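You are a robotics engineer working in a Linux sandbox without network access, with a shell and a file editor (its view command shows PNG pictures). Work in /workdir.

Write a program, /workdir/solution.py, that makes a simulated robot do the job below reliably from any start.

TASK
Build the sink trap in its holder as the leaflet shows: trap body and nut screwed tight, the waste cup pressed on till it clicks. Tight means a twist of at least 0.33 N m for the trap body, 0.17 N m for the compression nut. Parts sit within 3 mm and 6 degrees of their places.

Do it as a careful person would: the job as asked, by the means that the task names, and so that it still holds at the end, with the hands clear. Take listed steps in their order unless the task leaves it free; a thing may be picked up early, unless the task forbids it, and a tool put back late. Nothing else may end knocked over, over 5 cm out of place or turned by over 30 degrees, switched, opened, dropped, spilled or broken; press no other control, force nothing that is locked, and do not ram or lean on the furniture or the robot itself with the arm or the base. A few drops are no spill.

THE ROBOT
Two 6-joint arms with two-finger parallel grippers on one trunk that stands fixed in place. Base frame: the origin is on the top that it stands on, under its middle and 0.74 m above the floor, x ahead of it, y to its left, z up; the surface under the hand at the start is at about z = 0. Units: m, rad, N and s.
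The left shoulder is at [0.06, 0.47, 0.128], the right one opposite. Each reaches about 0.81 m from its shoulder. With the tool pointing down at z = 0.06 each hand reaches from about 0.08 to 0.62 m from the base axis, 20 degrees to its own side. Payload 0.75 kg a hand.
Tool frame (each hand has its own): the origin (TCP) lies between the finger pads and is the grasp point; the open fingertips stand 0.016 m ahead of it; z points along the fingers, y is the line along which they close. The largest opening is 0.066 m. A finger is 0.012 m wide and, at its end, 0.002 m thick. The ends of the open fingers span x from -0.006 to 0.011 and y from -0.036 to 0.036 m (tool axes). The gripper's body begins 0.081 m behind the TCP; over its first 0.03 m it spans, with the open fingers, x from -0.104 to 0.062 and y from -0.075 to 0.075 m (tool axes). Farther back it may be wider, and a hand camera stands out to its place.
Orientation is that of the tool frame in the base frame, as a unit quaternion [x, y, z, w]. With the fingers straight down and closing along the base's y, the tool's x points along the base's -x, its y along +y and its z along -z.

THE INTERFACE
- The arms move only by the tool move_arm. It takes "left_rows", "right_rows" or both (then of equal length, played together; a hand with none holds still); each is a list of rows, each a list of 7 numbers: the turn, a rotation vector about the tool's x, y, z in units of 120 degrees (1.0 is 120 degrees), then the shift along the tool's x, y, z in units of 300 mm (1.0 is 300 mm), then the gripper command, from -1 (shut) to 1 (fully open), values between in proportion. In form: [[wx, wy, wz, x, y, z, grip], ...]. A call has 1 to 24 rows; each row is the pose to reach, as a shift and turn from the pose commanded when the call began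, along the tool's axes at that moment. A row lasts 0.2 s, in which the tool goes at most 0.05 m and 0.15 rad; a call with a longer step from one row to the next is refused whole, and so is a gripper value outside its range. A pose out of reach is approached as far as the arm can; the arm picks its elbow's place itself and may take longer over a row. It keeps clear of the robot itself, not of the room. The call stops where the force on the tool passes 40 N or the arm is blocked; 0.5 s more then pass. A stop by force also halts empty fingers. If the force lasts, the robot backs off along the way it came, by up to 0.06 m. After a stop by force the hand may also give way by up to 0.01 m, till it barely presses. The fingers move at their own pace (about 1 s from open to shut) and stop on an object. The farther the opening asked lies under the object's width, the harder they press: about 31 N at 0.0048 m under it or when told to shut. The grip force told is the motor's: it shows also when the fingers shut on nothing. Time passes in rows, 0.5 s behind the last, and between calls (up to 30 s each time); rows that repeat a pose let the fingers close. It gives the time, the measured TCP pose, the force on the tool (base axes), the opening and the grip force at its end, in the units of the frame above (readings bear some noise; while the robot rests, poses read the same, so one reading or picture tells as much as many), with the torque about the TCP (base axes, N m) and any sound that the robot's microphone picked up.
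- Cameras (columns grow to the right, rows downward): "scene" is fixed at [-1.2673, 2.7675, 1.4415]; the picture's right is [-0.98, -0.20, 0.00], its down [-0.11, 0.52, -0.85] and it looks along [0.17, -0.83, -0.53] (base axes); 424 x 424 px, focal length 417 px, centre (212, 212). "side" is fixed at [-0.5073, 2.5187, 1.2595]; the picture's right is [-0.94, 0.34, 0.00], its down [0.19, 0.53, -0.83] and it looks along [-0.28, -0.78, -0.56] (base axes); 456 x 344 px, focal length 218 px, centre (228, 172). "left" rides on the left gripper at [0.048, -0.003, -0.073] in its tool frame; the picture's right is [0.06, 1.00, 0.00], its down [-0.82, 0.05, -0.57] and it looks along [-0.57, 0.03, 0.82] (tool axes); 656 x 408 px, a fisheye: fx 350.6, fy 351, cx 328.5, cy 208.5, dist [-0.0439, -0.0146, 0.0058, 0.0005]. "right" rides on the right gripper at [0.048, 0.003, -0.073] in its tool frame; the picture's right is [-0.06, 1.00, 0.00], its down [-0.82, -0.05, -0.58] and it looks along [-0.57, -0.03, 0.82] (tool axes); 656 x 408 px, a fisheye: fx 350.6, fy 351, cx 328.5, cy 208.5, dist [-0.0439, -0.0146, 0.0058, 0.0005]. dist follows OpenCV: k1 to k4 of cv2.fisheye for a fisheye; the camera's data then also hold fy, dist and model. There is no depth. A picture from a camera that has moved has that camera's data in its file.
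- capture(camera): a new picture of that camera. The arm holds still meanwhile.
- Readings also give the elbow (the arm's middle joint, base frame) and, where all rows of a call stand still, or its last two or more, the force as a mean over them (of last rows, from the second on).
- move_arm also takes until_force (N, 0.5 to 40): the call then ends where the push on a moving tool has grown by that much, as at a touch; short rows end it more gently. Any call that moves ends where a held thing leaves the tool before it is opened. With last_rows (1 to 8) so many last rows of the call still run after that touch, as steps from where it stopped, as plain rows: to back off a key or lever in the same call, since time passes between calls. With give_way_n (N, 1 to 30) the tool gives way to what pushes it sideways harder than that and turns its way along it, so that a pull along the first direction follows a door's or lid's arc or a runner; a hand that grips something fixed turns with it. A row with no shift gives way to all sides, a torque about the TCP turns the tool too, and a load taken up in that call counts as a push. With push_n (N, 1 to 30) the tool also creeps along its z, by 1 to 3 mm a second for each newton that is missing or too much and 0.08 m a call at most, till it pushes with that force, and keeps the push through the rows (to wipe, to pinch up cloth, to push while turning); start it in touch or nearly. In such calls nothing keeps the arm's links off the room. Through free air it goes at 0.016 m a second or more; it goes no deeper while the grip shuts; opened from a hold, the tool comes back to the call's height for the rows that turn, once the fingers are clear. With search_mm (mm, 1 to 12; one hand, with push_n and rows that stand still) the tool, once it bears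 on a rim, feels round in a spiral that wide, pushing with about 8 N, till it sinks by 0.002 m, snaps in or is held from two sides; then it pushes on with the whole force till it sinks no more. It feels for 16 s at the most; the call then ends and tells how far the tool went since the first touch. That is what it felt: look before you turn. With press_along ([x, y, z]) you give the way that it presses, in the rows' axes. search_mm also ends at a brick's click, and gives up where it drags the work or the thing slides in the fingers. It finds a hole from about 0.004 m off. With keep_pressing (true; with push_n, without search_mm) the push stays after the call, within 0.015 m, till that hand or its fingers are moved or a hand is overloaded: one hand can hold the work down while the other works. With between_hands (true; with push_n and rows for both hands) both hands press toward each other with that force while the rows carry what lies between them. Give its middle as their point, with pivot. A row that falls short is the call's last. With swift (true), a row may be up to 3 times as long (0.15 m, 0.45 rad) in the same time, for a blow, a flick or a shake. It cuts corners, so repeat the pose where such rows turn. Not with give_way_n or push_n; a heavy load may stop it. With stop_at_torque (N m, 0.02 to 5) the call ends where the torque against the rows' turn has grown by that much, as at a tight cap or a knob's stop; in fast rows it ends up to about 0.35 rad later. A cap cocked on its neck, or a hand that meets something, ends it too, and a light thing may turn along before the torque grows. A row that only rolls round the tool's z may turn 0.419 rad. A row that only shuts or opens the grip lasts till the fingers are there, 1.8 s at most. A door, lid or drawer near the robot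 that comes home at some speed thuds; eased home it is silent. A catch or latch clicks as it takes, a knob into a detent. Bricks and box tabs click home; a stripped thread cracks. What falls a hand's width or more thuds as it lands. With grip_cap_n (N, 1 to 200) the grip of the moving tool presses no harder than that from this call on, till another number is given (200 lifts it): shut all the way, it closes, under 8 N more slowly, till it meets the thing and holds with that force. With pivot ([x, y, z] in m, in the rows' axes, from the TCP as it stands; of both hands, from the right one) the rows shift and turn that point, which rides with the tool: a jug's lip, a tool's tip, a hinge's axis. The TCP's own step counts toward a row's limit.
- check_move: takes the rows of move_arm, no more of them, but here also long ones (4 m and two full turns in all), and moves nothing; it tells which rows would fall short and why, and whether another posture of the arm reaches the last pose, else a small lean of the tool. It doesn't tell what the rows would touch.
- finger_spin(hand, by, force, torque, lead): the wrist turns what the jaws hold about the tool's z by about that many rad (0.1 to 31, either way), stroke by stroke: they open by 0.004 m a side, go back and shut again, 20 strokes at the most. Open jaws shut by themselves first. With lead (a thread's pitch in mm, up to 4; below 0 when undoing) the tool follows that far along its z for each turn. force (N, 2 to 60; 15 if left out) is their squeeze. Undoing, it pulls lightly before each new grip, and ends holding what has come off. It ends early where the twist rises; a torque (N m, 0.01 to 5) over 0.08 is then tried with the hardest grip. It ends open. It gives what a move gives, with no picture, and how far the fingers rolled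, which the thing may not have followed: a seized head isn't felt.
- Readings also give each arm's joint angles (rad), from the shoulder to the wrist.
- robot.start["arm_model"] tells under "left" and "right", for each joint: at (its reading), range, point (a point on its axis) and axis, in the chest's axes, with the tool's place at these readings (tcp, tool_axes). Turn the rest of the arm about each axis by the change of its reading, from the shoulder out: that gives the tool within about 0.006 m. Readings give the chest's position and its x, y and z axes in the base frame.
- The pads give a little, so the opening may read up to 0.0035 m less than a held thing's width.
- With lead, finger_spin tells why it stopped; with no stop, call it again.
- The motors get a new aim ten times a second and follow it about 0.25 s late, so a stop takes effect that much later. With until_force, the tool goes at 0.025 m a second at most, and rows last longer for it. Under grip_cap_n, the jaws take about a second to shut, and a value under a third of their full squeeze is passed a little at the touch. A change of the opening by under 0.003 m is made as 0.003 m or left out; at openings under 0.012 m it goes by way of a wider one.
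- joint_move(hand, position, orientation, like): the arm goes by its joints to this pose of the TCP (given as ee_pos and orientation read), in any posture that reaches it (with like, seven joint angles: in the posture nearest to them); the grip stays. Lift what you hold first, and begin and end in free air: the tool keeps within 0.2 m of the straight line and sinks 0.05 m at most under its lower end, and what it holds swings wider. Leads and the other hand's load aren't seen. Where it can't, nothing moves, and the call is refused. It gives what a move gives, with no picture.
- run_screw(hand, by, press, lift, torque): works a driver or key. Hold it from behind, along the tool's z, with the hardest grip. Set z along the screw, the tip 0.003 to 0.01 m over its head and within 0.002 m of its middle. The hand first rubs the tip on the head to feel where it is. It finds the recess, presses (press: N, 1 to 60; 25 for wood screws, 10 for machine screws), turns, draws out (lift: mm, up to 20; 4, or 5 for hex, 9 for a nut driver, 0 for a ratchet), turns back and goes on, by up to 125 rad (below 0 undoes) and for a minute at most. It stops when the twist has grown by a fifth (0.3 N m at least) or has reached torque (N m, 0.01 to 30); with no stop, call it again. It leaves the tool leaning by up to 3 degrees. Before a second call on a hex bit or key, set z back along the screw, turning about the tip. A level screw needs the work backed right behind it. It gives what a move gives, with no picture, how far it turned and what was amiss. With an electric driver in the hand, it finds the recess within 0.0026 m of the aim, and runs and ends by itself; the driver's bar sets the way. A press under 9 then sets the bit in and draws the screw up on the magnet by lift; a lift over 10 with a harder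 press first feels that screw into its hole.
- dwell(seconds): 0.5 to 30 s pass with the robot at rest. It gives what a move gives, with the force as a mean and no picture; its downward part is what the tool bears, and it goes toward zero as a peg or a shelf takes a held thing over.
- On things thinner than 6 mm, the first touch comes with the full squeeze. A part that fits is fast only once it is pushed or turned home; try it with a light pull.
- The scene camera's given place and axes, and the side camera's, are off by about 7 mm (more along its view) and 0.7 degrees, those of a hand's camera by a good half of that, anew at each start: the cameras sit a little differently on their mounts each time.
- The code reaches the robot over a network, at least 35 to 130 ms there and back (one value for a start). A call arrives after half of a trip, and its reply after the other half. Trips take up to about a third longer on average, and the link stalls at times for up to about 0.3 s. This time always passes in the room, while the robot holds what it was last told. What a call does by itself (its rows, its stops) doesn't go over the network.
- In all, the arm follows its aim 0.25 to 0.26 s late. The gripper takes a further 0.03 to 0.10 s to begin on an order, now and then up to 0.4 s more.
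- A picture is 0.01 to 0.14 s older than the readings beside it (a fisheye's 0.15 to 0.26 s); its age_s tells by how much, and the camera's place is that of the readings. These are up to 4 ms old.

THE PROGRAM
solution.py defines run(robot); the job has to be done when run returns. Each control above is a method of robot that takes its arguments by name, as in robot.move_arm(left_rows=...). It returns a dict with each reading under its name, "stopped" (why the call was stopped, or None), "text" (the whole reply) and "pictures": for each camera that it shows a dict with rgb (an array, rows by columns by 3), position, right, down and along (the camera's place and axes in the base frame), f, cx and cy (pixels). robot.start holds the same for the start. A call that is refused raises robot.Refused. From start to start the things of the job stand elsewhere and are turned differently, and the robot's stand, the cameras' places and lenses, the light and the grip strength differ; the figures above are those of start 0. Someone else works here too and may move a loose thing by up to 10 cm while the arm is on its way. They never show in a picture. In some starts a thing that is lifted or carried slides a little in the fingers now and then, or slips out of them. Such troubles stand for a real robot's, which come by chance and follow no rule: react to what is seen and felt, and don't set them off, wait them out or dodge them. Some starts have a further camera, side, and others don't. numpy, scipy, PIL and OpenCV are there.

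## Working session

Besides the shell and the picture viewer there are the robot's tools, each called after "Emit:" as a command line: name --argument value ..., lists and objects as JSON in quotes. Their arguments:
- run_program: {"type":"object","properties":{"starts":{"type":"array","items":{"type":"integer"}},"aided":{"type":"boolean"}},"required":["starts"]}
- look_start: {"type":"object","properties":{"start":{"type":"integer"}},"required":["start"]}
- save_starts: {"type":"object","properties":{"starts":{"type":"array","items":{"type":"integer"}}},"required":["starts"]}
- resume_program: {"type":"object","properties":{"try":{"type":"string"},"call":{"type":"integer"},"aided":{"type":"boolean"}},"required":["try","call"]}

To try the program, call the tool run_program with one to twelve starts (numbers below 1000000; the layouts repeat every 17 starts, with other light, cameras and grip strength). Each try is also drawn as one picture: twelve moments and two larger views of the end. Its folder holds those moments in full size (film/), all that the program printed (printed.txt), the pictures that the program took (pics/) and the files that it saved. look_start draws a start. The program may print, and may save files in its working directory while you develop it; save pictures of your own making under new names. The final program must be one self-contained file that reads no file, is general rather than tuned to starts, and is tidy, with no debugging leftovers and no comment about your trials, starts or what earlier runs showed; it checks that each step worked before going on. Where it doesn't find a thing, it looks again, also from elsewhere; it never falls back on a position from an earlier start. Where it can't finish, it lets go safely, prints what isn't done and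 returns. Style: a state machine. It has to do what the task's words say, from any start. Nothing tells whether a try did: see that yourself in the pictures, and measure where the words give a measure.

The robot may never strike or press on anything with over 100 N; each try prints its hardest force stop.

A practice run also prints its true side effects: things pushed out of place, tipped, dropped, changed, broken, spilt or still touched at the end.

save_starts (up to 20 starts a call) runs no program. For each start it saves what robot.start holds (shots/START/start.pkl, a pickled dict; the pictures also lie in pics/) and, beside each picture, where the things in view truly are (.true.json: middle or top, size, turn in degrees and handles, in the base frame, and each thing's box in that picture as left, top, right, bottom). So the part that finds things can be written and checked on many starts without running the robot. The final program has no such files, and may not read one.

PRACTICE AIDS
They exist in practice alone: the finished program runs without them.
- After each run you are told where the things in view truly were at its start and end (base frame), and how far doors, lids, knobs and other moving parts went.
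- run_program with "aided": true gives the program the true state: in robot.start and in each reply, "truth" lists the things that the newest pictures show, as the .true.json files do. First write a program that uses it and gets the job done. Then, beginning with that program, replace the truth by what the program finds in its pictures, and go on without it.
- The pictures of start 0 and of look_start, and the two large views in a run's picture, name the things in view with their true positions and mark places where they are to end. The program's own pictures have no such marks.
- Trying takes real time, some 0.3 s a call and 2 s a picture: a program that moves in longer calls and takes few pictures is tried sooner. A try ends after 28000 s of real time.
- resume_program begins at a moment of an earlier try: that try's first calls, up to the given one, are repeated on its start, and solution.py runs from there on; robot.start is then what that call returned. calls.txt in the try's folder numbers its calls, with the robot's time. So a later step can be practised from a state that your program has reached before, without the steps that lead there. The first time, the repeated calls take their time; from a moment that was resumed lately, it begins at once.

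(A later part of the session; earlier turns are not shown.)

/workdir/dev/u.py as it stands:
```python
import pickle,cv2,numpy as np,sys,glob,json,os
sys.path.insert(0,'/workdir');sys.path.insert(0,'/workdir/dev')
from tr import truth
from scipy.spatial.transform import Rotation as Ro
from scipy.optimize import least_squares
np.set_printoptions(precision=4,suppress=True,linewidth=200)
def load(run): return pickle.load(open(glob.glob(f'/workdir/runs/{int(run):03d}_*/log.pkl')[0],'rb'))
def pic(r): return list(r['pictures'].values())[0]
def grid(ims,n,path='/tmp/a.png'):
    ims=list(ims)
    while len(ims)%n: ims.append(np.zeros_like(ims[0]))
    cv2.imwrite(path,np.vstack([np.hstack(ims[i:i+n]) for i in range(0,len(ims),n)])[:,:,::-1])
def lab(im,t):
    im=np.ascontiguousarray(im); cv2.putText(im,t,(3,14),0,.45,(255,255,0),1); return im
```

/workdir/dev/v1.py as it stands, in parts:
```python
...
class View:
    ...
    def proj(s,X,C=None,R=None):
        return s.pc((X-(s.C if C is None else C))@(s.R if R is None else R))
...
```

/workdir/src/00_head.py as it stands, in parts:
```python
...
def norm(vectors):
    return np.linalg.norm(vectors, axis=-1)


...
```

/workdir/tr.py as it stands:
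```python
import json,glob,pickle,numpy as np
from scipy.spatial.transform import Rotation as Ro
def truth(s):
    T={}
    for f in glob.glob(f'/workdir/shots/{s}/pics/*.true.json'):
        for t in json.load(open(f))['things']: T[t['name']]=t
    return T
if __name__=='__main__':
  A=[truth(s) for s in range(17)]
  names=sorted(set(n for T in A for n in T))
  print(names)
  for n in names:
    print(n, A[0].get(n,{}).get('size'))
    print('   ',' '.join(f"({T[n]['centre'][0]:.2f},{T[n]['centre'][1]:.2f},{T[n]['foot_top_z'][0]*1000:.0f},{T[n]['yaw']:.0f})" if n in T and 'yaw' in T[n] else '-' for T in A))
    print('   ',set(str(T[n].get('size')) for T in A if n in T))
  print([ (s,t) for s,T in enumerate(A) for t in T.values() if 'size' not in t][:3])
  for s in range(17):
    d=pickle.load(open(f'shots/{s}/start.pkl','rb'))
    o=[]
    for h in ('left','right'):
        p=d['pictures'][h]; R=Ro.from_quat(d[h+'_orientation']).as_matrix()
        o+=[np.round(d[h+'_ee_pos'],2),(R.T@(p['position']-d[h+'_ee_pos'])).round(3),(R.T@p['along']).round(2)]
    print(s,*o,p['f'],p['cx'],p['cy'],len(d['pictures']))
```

View /tmp/a.png

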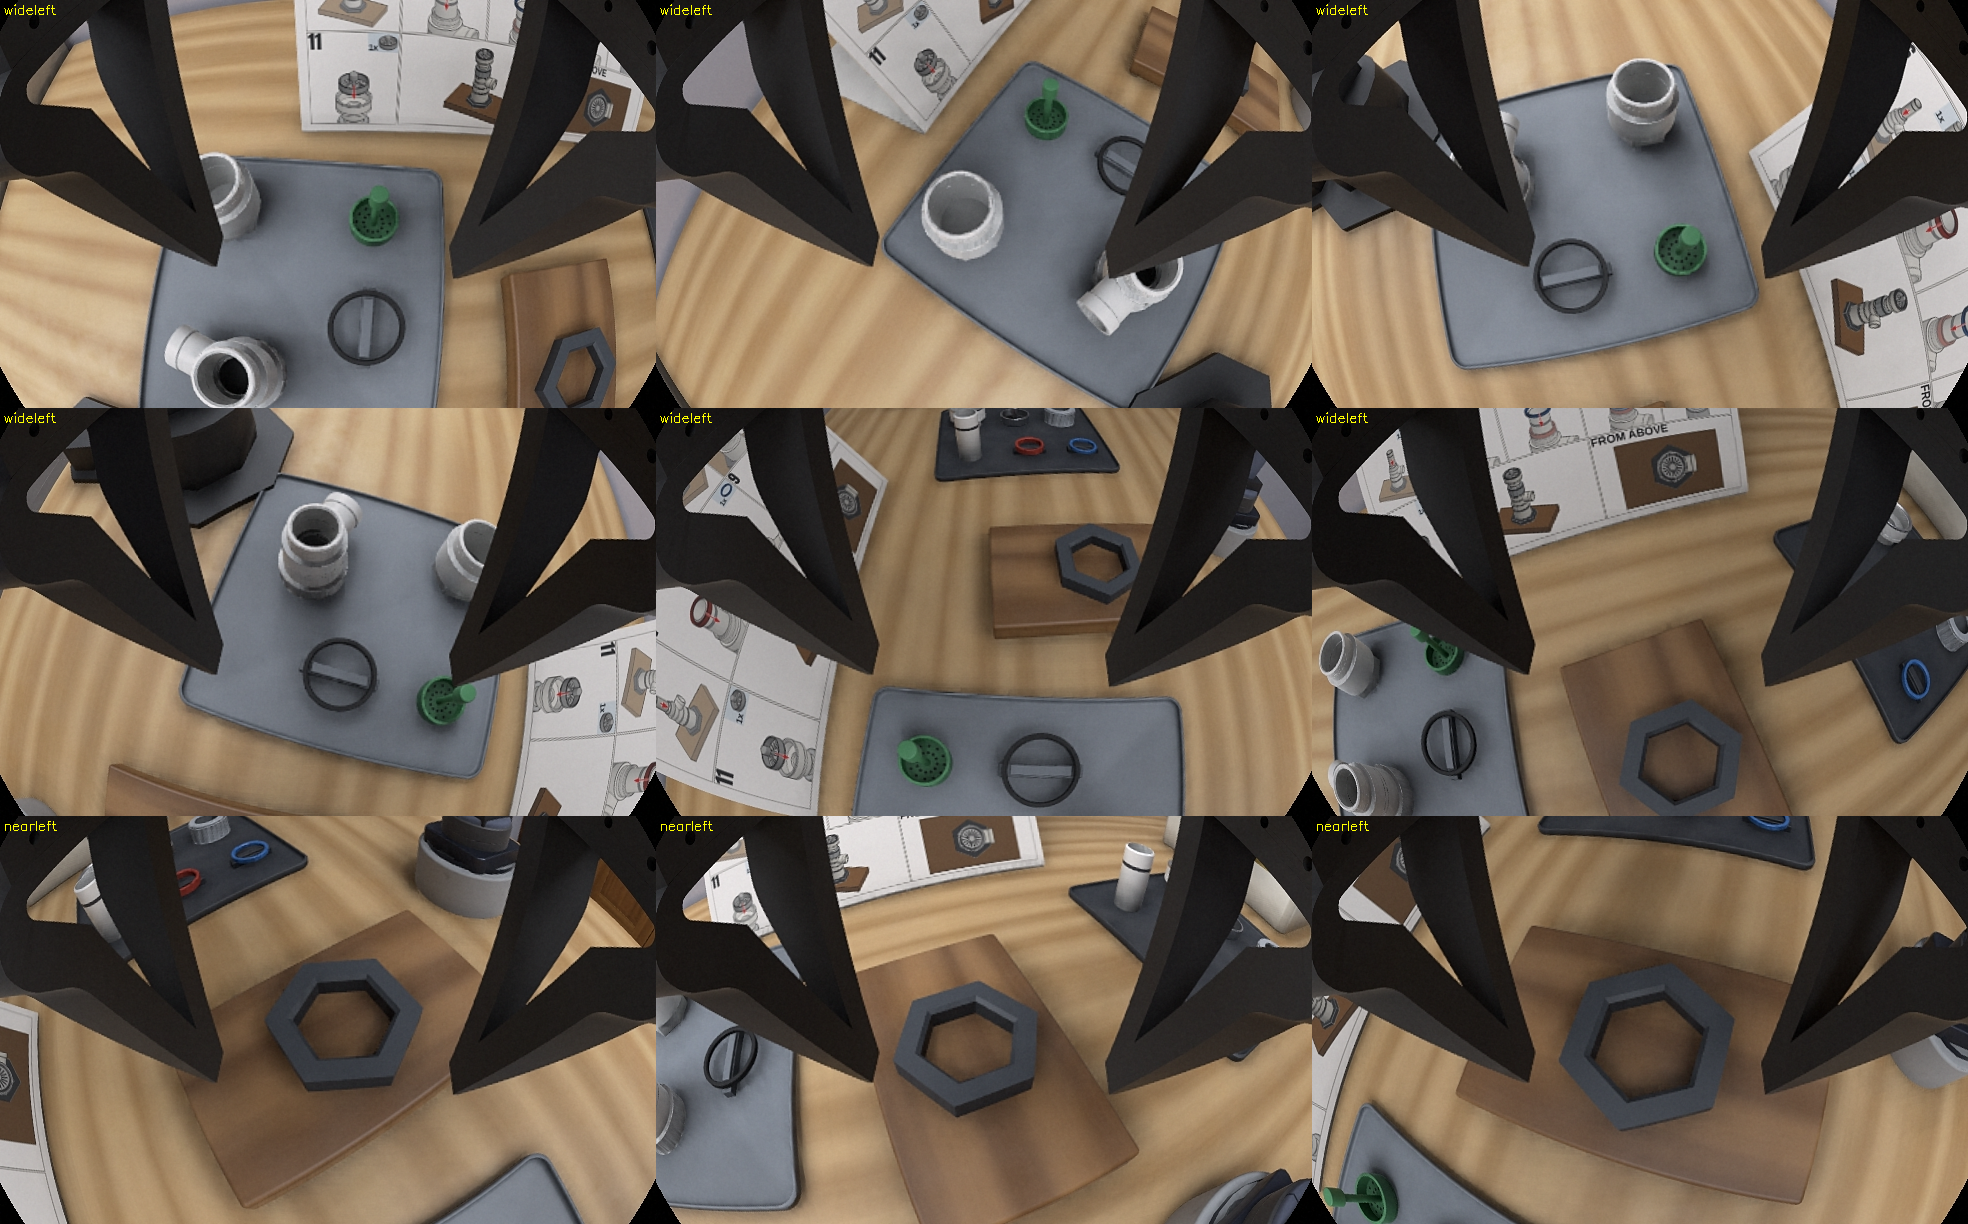

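View /tmp/b.png

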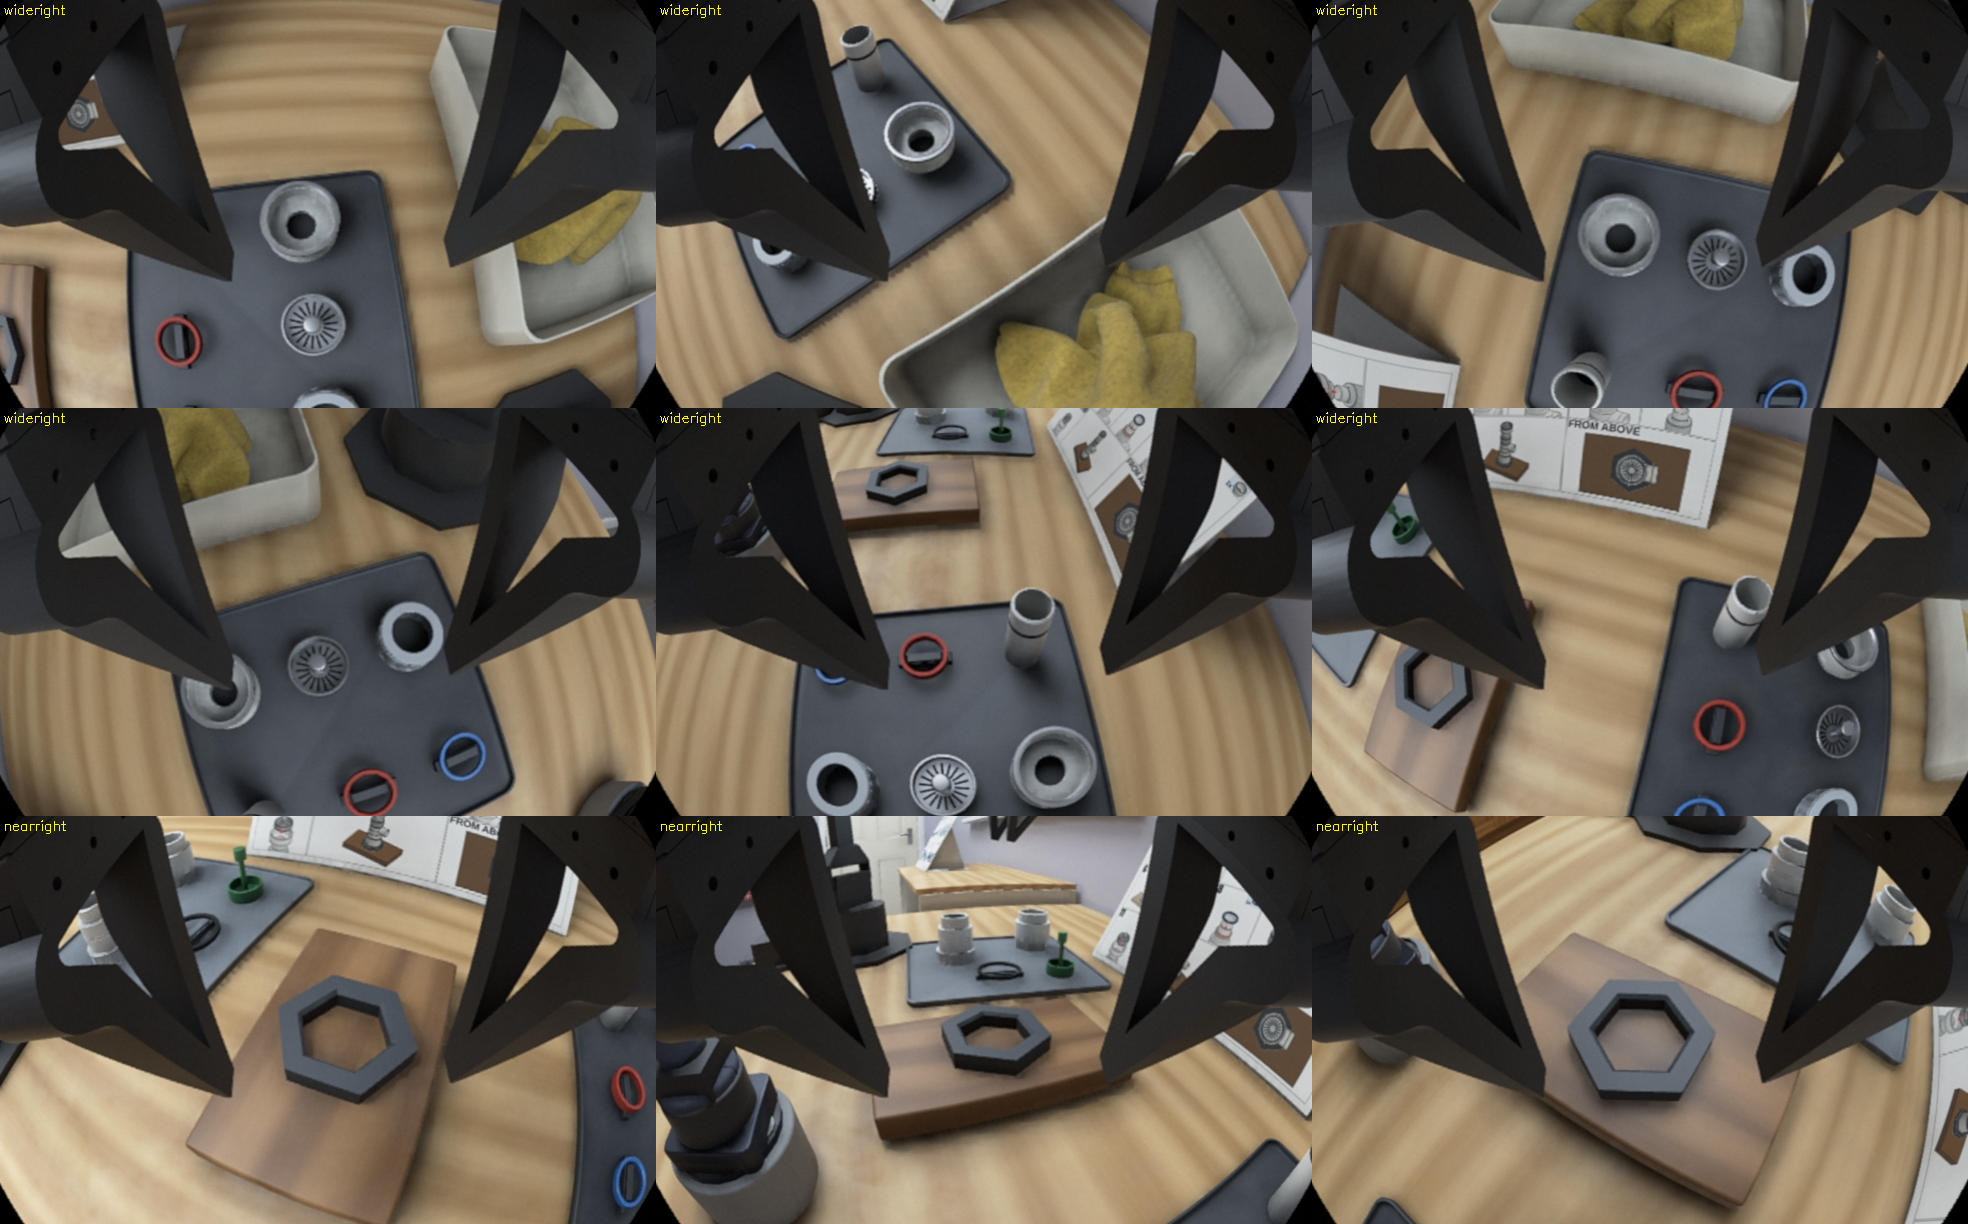

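```bash
cd /workdir/dev && python3 -c "
from u import *
ims=[]
for s in range(17):
    d=pickle.load(open(f'/workdir/shots/{s}/start.pkl','rb'))
    for h in ('left','right'): ims.append(lab(cv2.resize(d['pictures'][h]['rgb'][::-1,::-1],None,fx=.5,fy=.5,interpolation=cv2.INTER_AREA),str(s)))
grid(ims,6)
L=load(4); print(len(L),[type(x) for x in L[0]] if not isinstance(L[0],dict) else L[0].keys())
print([l[0] for l in L])
"; cat c1.py | head -20
```

```text
44 [<class 'str'>, <class 'dict'>]
['start', 'trap bowl0', 'trap bowl1', 'trap bowl2', 'trap bowl3', 'sediment catcher0', 'sediment catcher1', 'sediment catcher2', 'sediment catcher3', 'bowl seal0', 'bowl seal1', 'bowl seal2', 'bowl seal3', 'trap body0', 'trap body1', 'trap body2', 'trap body3', 'trap holder1', 'trap holder2', 'trap holder3', 'inlet pipe0', 'inlet pipe1', 'inlet pipe2', 'inlet pipe3', 'pipe seal0', 'pipe seal1', 'pipe seal2', 'pipe seal3', 'thrust ring0', 'thrust ring1', 'thrust ring2', 'thrust ring3', 'compression nut0', 'compression nut1', 'compression nut2', 'compression nut3', 'strainer basket0', 'strainer basket1', 'strainer basket2', 'strainer basket3', 'waste cup0', 'waste cup1', 'waste cup2', 'waste cup3']
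from v1 import *
L=load(4)[1:]; T=truth(0)
objs={n:(foot(T[n]),occ(PROF[n])) for n in PROF}
def samples(v):
    Ps=[];Ts=[]
    for n,pr in PROF.items():
        for r,z,u in pr:
            if u: P,t=circ(r,z,int(r*2)); Ps.append(P+objs[n][0]);Ts.append(t)
    t=T['trap holder'];R=Rz(np.radians(t['yaw']))
    for V,n in ((hexa(39,39,np.pi/6),8),(hexa(28,39,np.pi/6),8),([(100,60,25),(-100,60,25),(-100,-60,25),(100,-60,25)],20)):
        P,tt=poly(V,n);Ps.append(P@R.T+foot(t));Ts.append(tt@R.T)
    for n in('grey parts tray','black parts tray'):
        t=T[n];R=Rz(np.radians(t['yaw']))
        P,tt=poly([(120,130,7),(-120,130,7),(-120,-130,7),(120,-130,7)],14);Ps.append(P@R.T+foot(t));Ts.append(tt@R.T)
    P=np.vstack(Ps);Tt=np.vstack(Ts); k=v.ok(v.proj(P)); P=P[k];Tt=Tt[k]; k=~hidden(P,v.C,objs.values()); return P[k],Tt[k]
def coarse(v):
    P,Tt=samples(v); u,n=v.un(P,Tt); best=(0,)
    for rz in np.radians(np.arange(-6,6.1,1)):
        g=np.radians(np.arange(-6,6.1,.4)); W=np.array([(a,b,rz) for a in g for b in g])
        U=v.pc(np.einsum('pi,kij->kpj',(P-v.C)@v.R,rv(W)))
```

View /tmp/a.png

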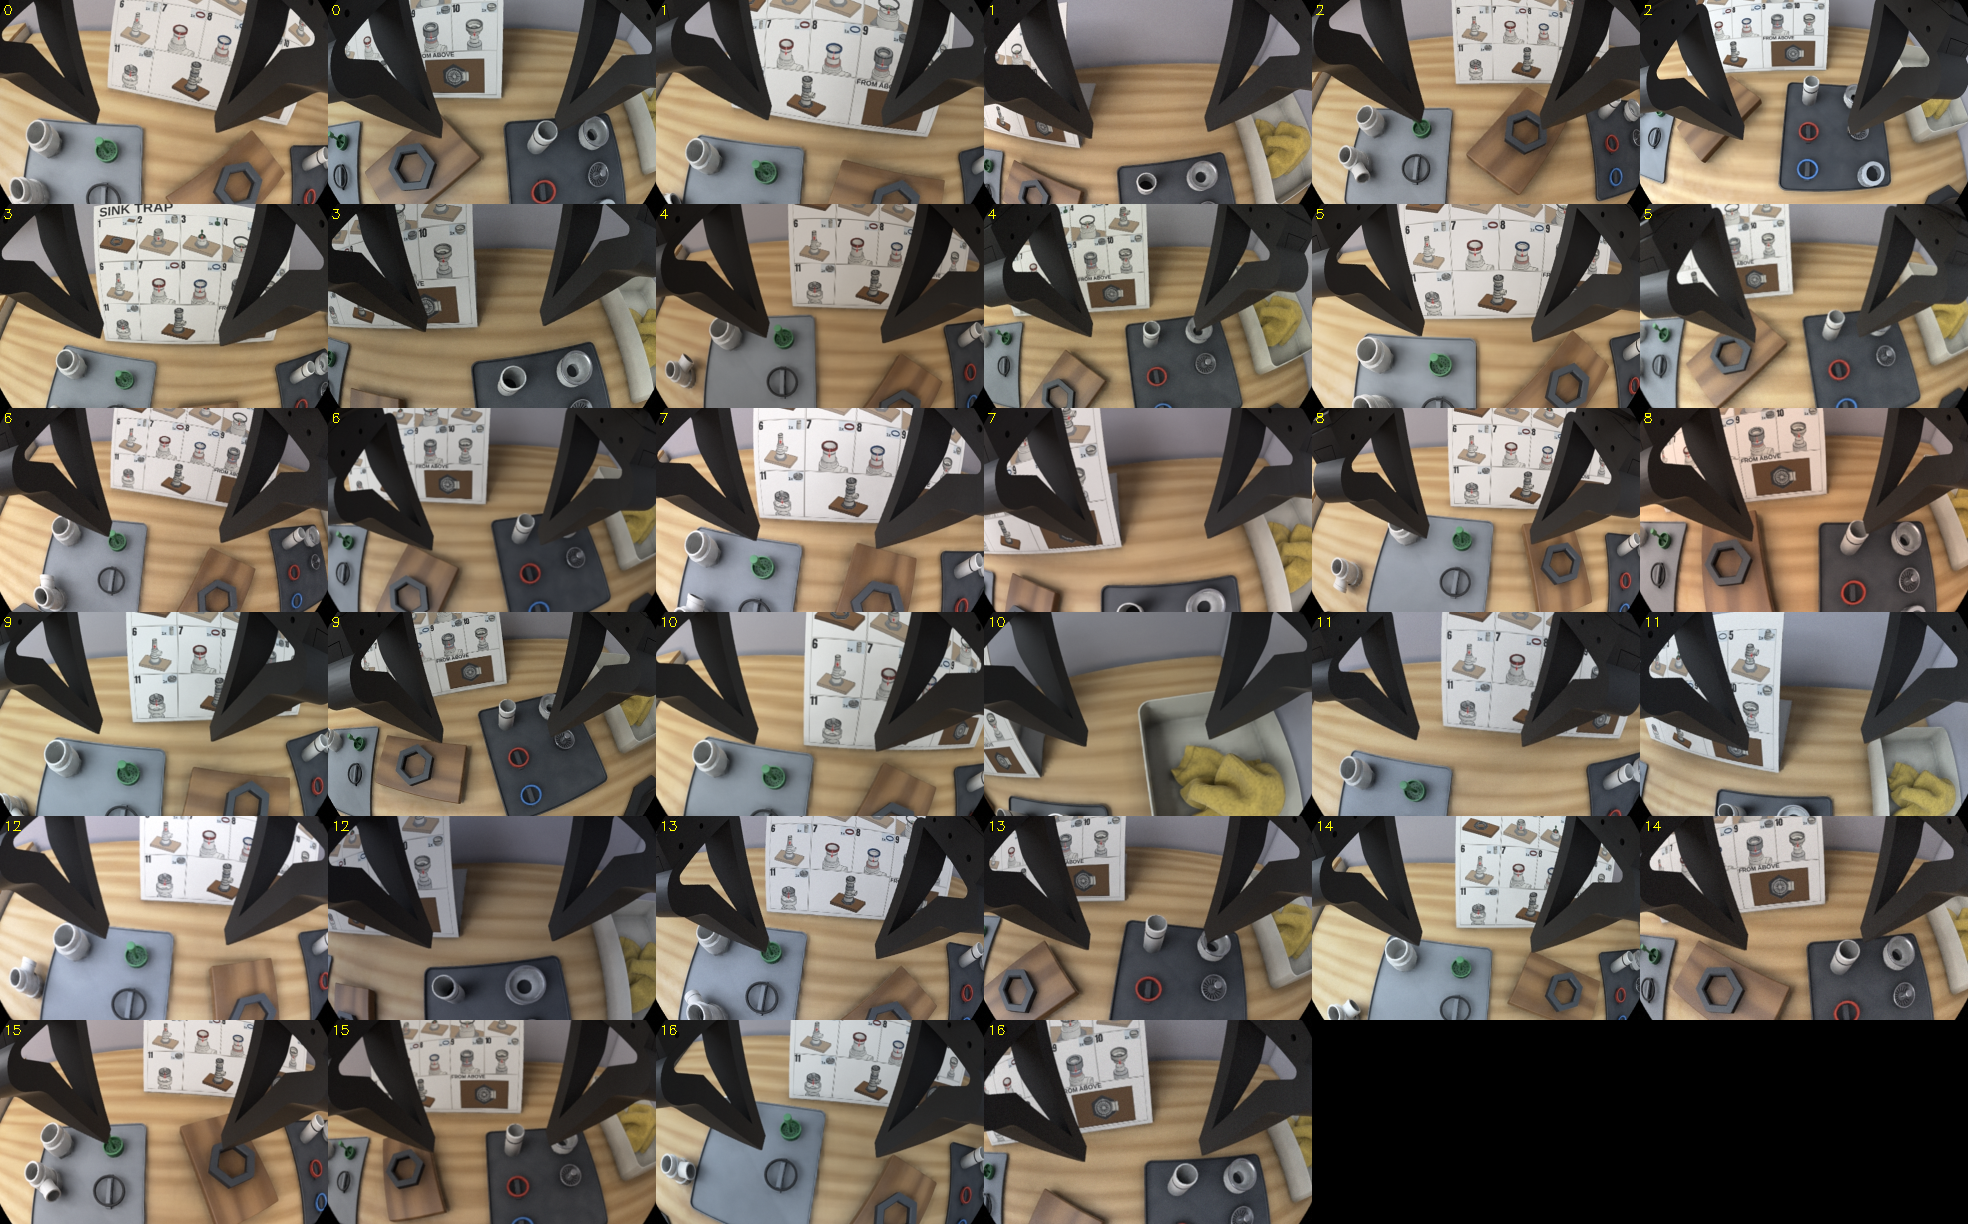

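```bash
cd /workdir/dev && ls /tmp/*.pkl; cat c4.py | head -12; cat c3.py | head -20
```

```text
/tmp/poses.pkl
/tmp/poses2.pkl
from ba import *
L=load(4)[1:]; out,info,O=pickle.load(open('/tmp/poses2.pkl','rb'))
J6=[0,1,3,4,5,6]
def chain(h,q):
    s=SG[h];P=[];A=[];R=np.eye(3);p=SH[h].copy()
    for j,ax,off in zip(J6,([0,0,s],[0,1,0],[0,1,0],[0,0,s],[0,1,0],[0,0,s]),([0,0,0],[.0595,0,.3],[0,0,.2],[0,0,.1],[0,0,.1],[0,0,.0998])):
        P.append(p);A.append(R@ax);R=R@rv(np.array(ax)*q[j]);p=p+R@off
    return np.array(P),np.array(A),p,R
def grav(h,q):
    P,A,p,R=chain(h,q); M=[(1,.8,(P[1]+P[2])/2),(2,.35,(P[2]+P[3])/2),(3,.4,(P[3]+P[4])/2),(5,.9,p+R@[0,0,-.115])]
    return np.array([sum(np.cross(c-P[j],[0,0,-9.8*m])@A[j] for k,m,c in M if k>=j) for j in range(6)])
def model(h,r,x,cam):
from ba import *
L=load(4)[1:]; T=truth(0); out=pickle.load(open('/tmp/poses.pkl','rb'))
import io,contextlib
with contextlib.redirect_stdout(io.StringIO()): from c2 import model
X={'left':np.r_[np.array([-.9,-5.6,1.1])/1000,np.radians([.2,.6,-1.4,-.93,.53,-.28,2.91,-2.64,2.28]),-.0091,.0028,0],'right':np.r_[np.array([-1.7,5.7,1.1])/1000,np.radians([.3,-.2,-.1,-1.01,.26,0,3.01,.29,-.45]),.0011,-.0017,.0035]}
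V=[]
for i,(nm,r) in enumerate(L):
    v=View(pic(r)); v.h=list(r['pictures'])[0]; v.C,v.R=out[i] if i>18 or i in [1,2,8,9,10,12,13,14,15,17] else model('A2',v.h,r,X[v.h]); V.append(v)
ba=BA(V,T,feats0())
for w,g in((8,.01),(8,.01),(6,.01),(6,.01),(4,1),(4,1),(3,1),(3,1),(3,1),(2,1),(2,1),(2,1),(2,1)):
    if w==3: ba.vis={}
    e=ba.step(w,g)
print(e.round(2))
for f,r in zip(ba.F,ba.fr): print(f['obj'],f['r0'],f['z0'],'-> %.2f %.2f'%(f['r'],f['z']),len(r),np.median(np.abs(r)).round(2))
pickle.dump(([(v.C,v.R) for v in V],ba.info,ba.O),open('/tmp/poses2.pkl','wb'))
grid([evid(ba,n) for n in ('trap bowl','trap body','inlet pipe','waste cup','compression nut','sediment catcher')],6)
```

```bash
cd /workdir/dev && cp /tmp/poses2.pkl . && cat > z1.py <<'E'
from v1 import *
L=load(4)[1:]; out,info,O=pickle.load(open('poses2.pkl','rb'))
T=truth(0); ims=[]
for (nm,r),(C,R) in zip(L,out):
    v=View(pic(r)); v.C,v.R=C,R; n=nm[:-1]
    c=O[n][:3]+[0,0,T[n]['size'][2]/2]; u=v.proj(c); s=max(T[n]['size'][1:])*.75*350/np.linalg.norm(c-C); s=int(min(s,150))
    im=cv2.getRectSubPix(v.rgb,(2*s,2*s),tuple(map(float,u)))[::-1,::-1]
    ims.append(lab(cv2.resize(im,(245,245),interpolation=cv2.INTER_CUBIC),nm))
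grid(ims,8)
E
python3 z1.py
```

```text
(no output)
```

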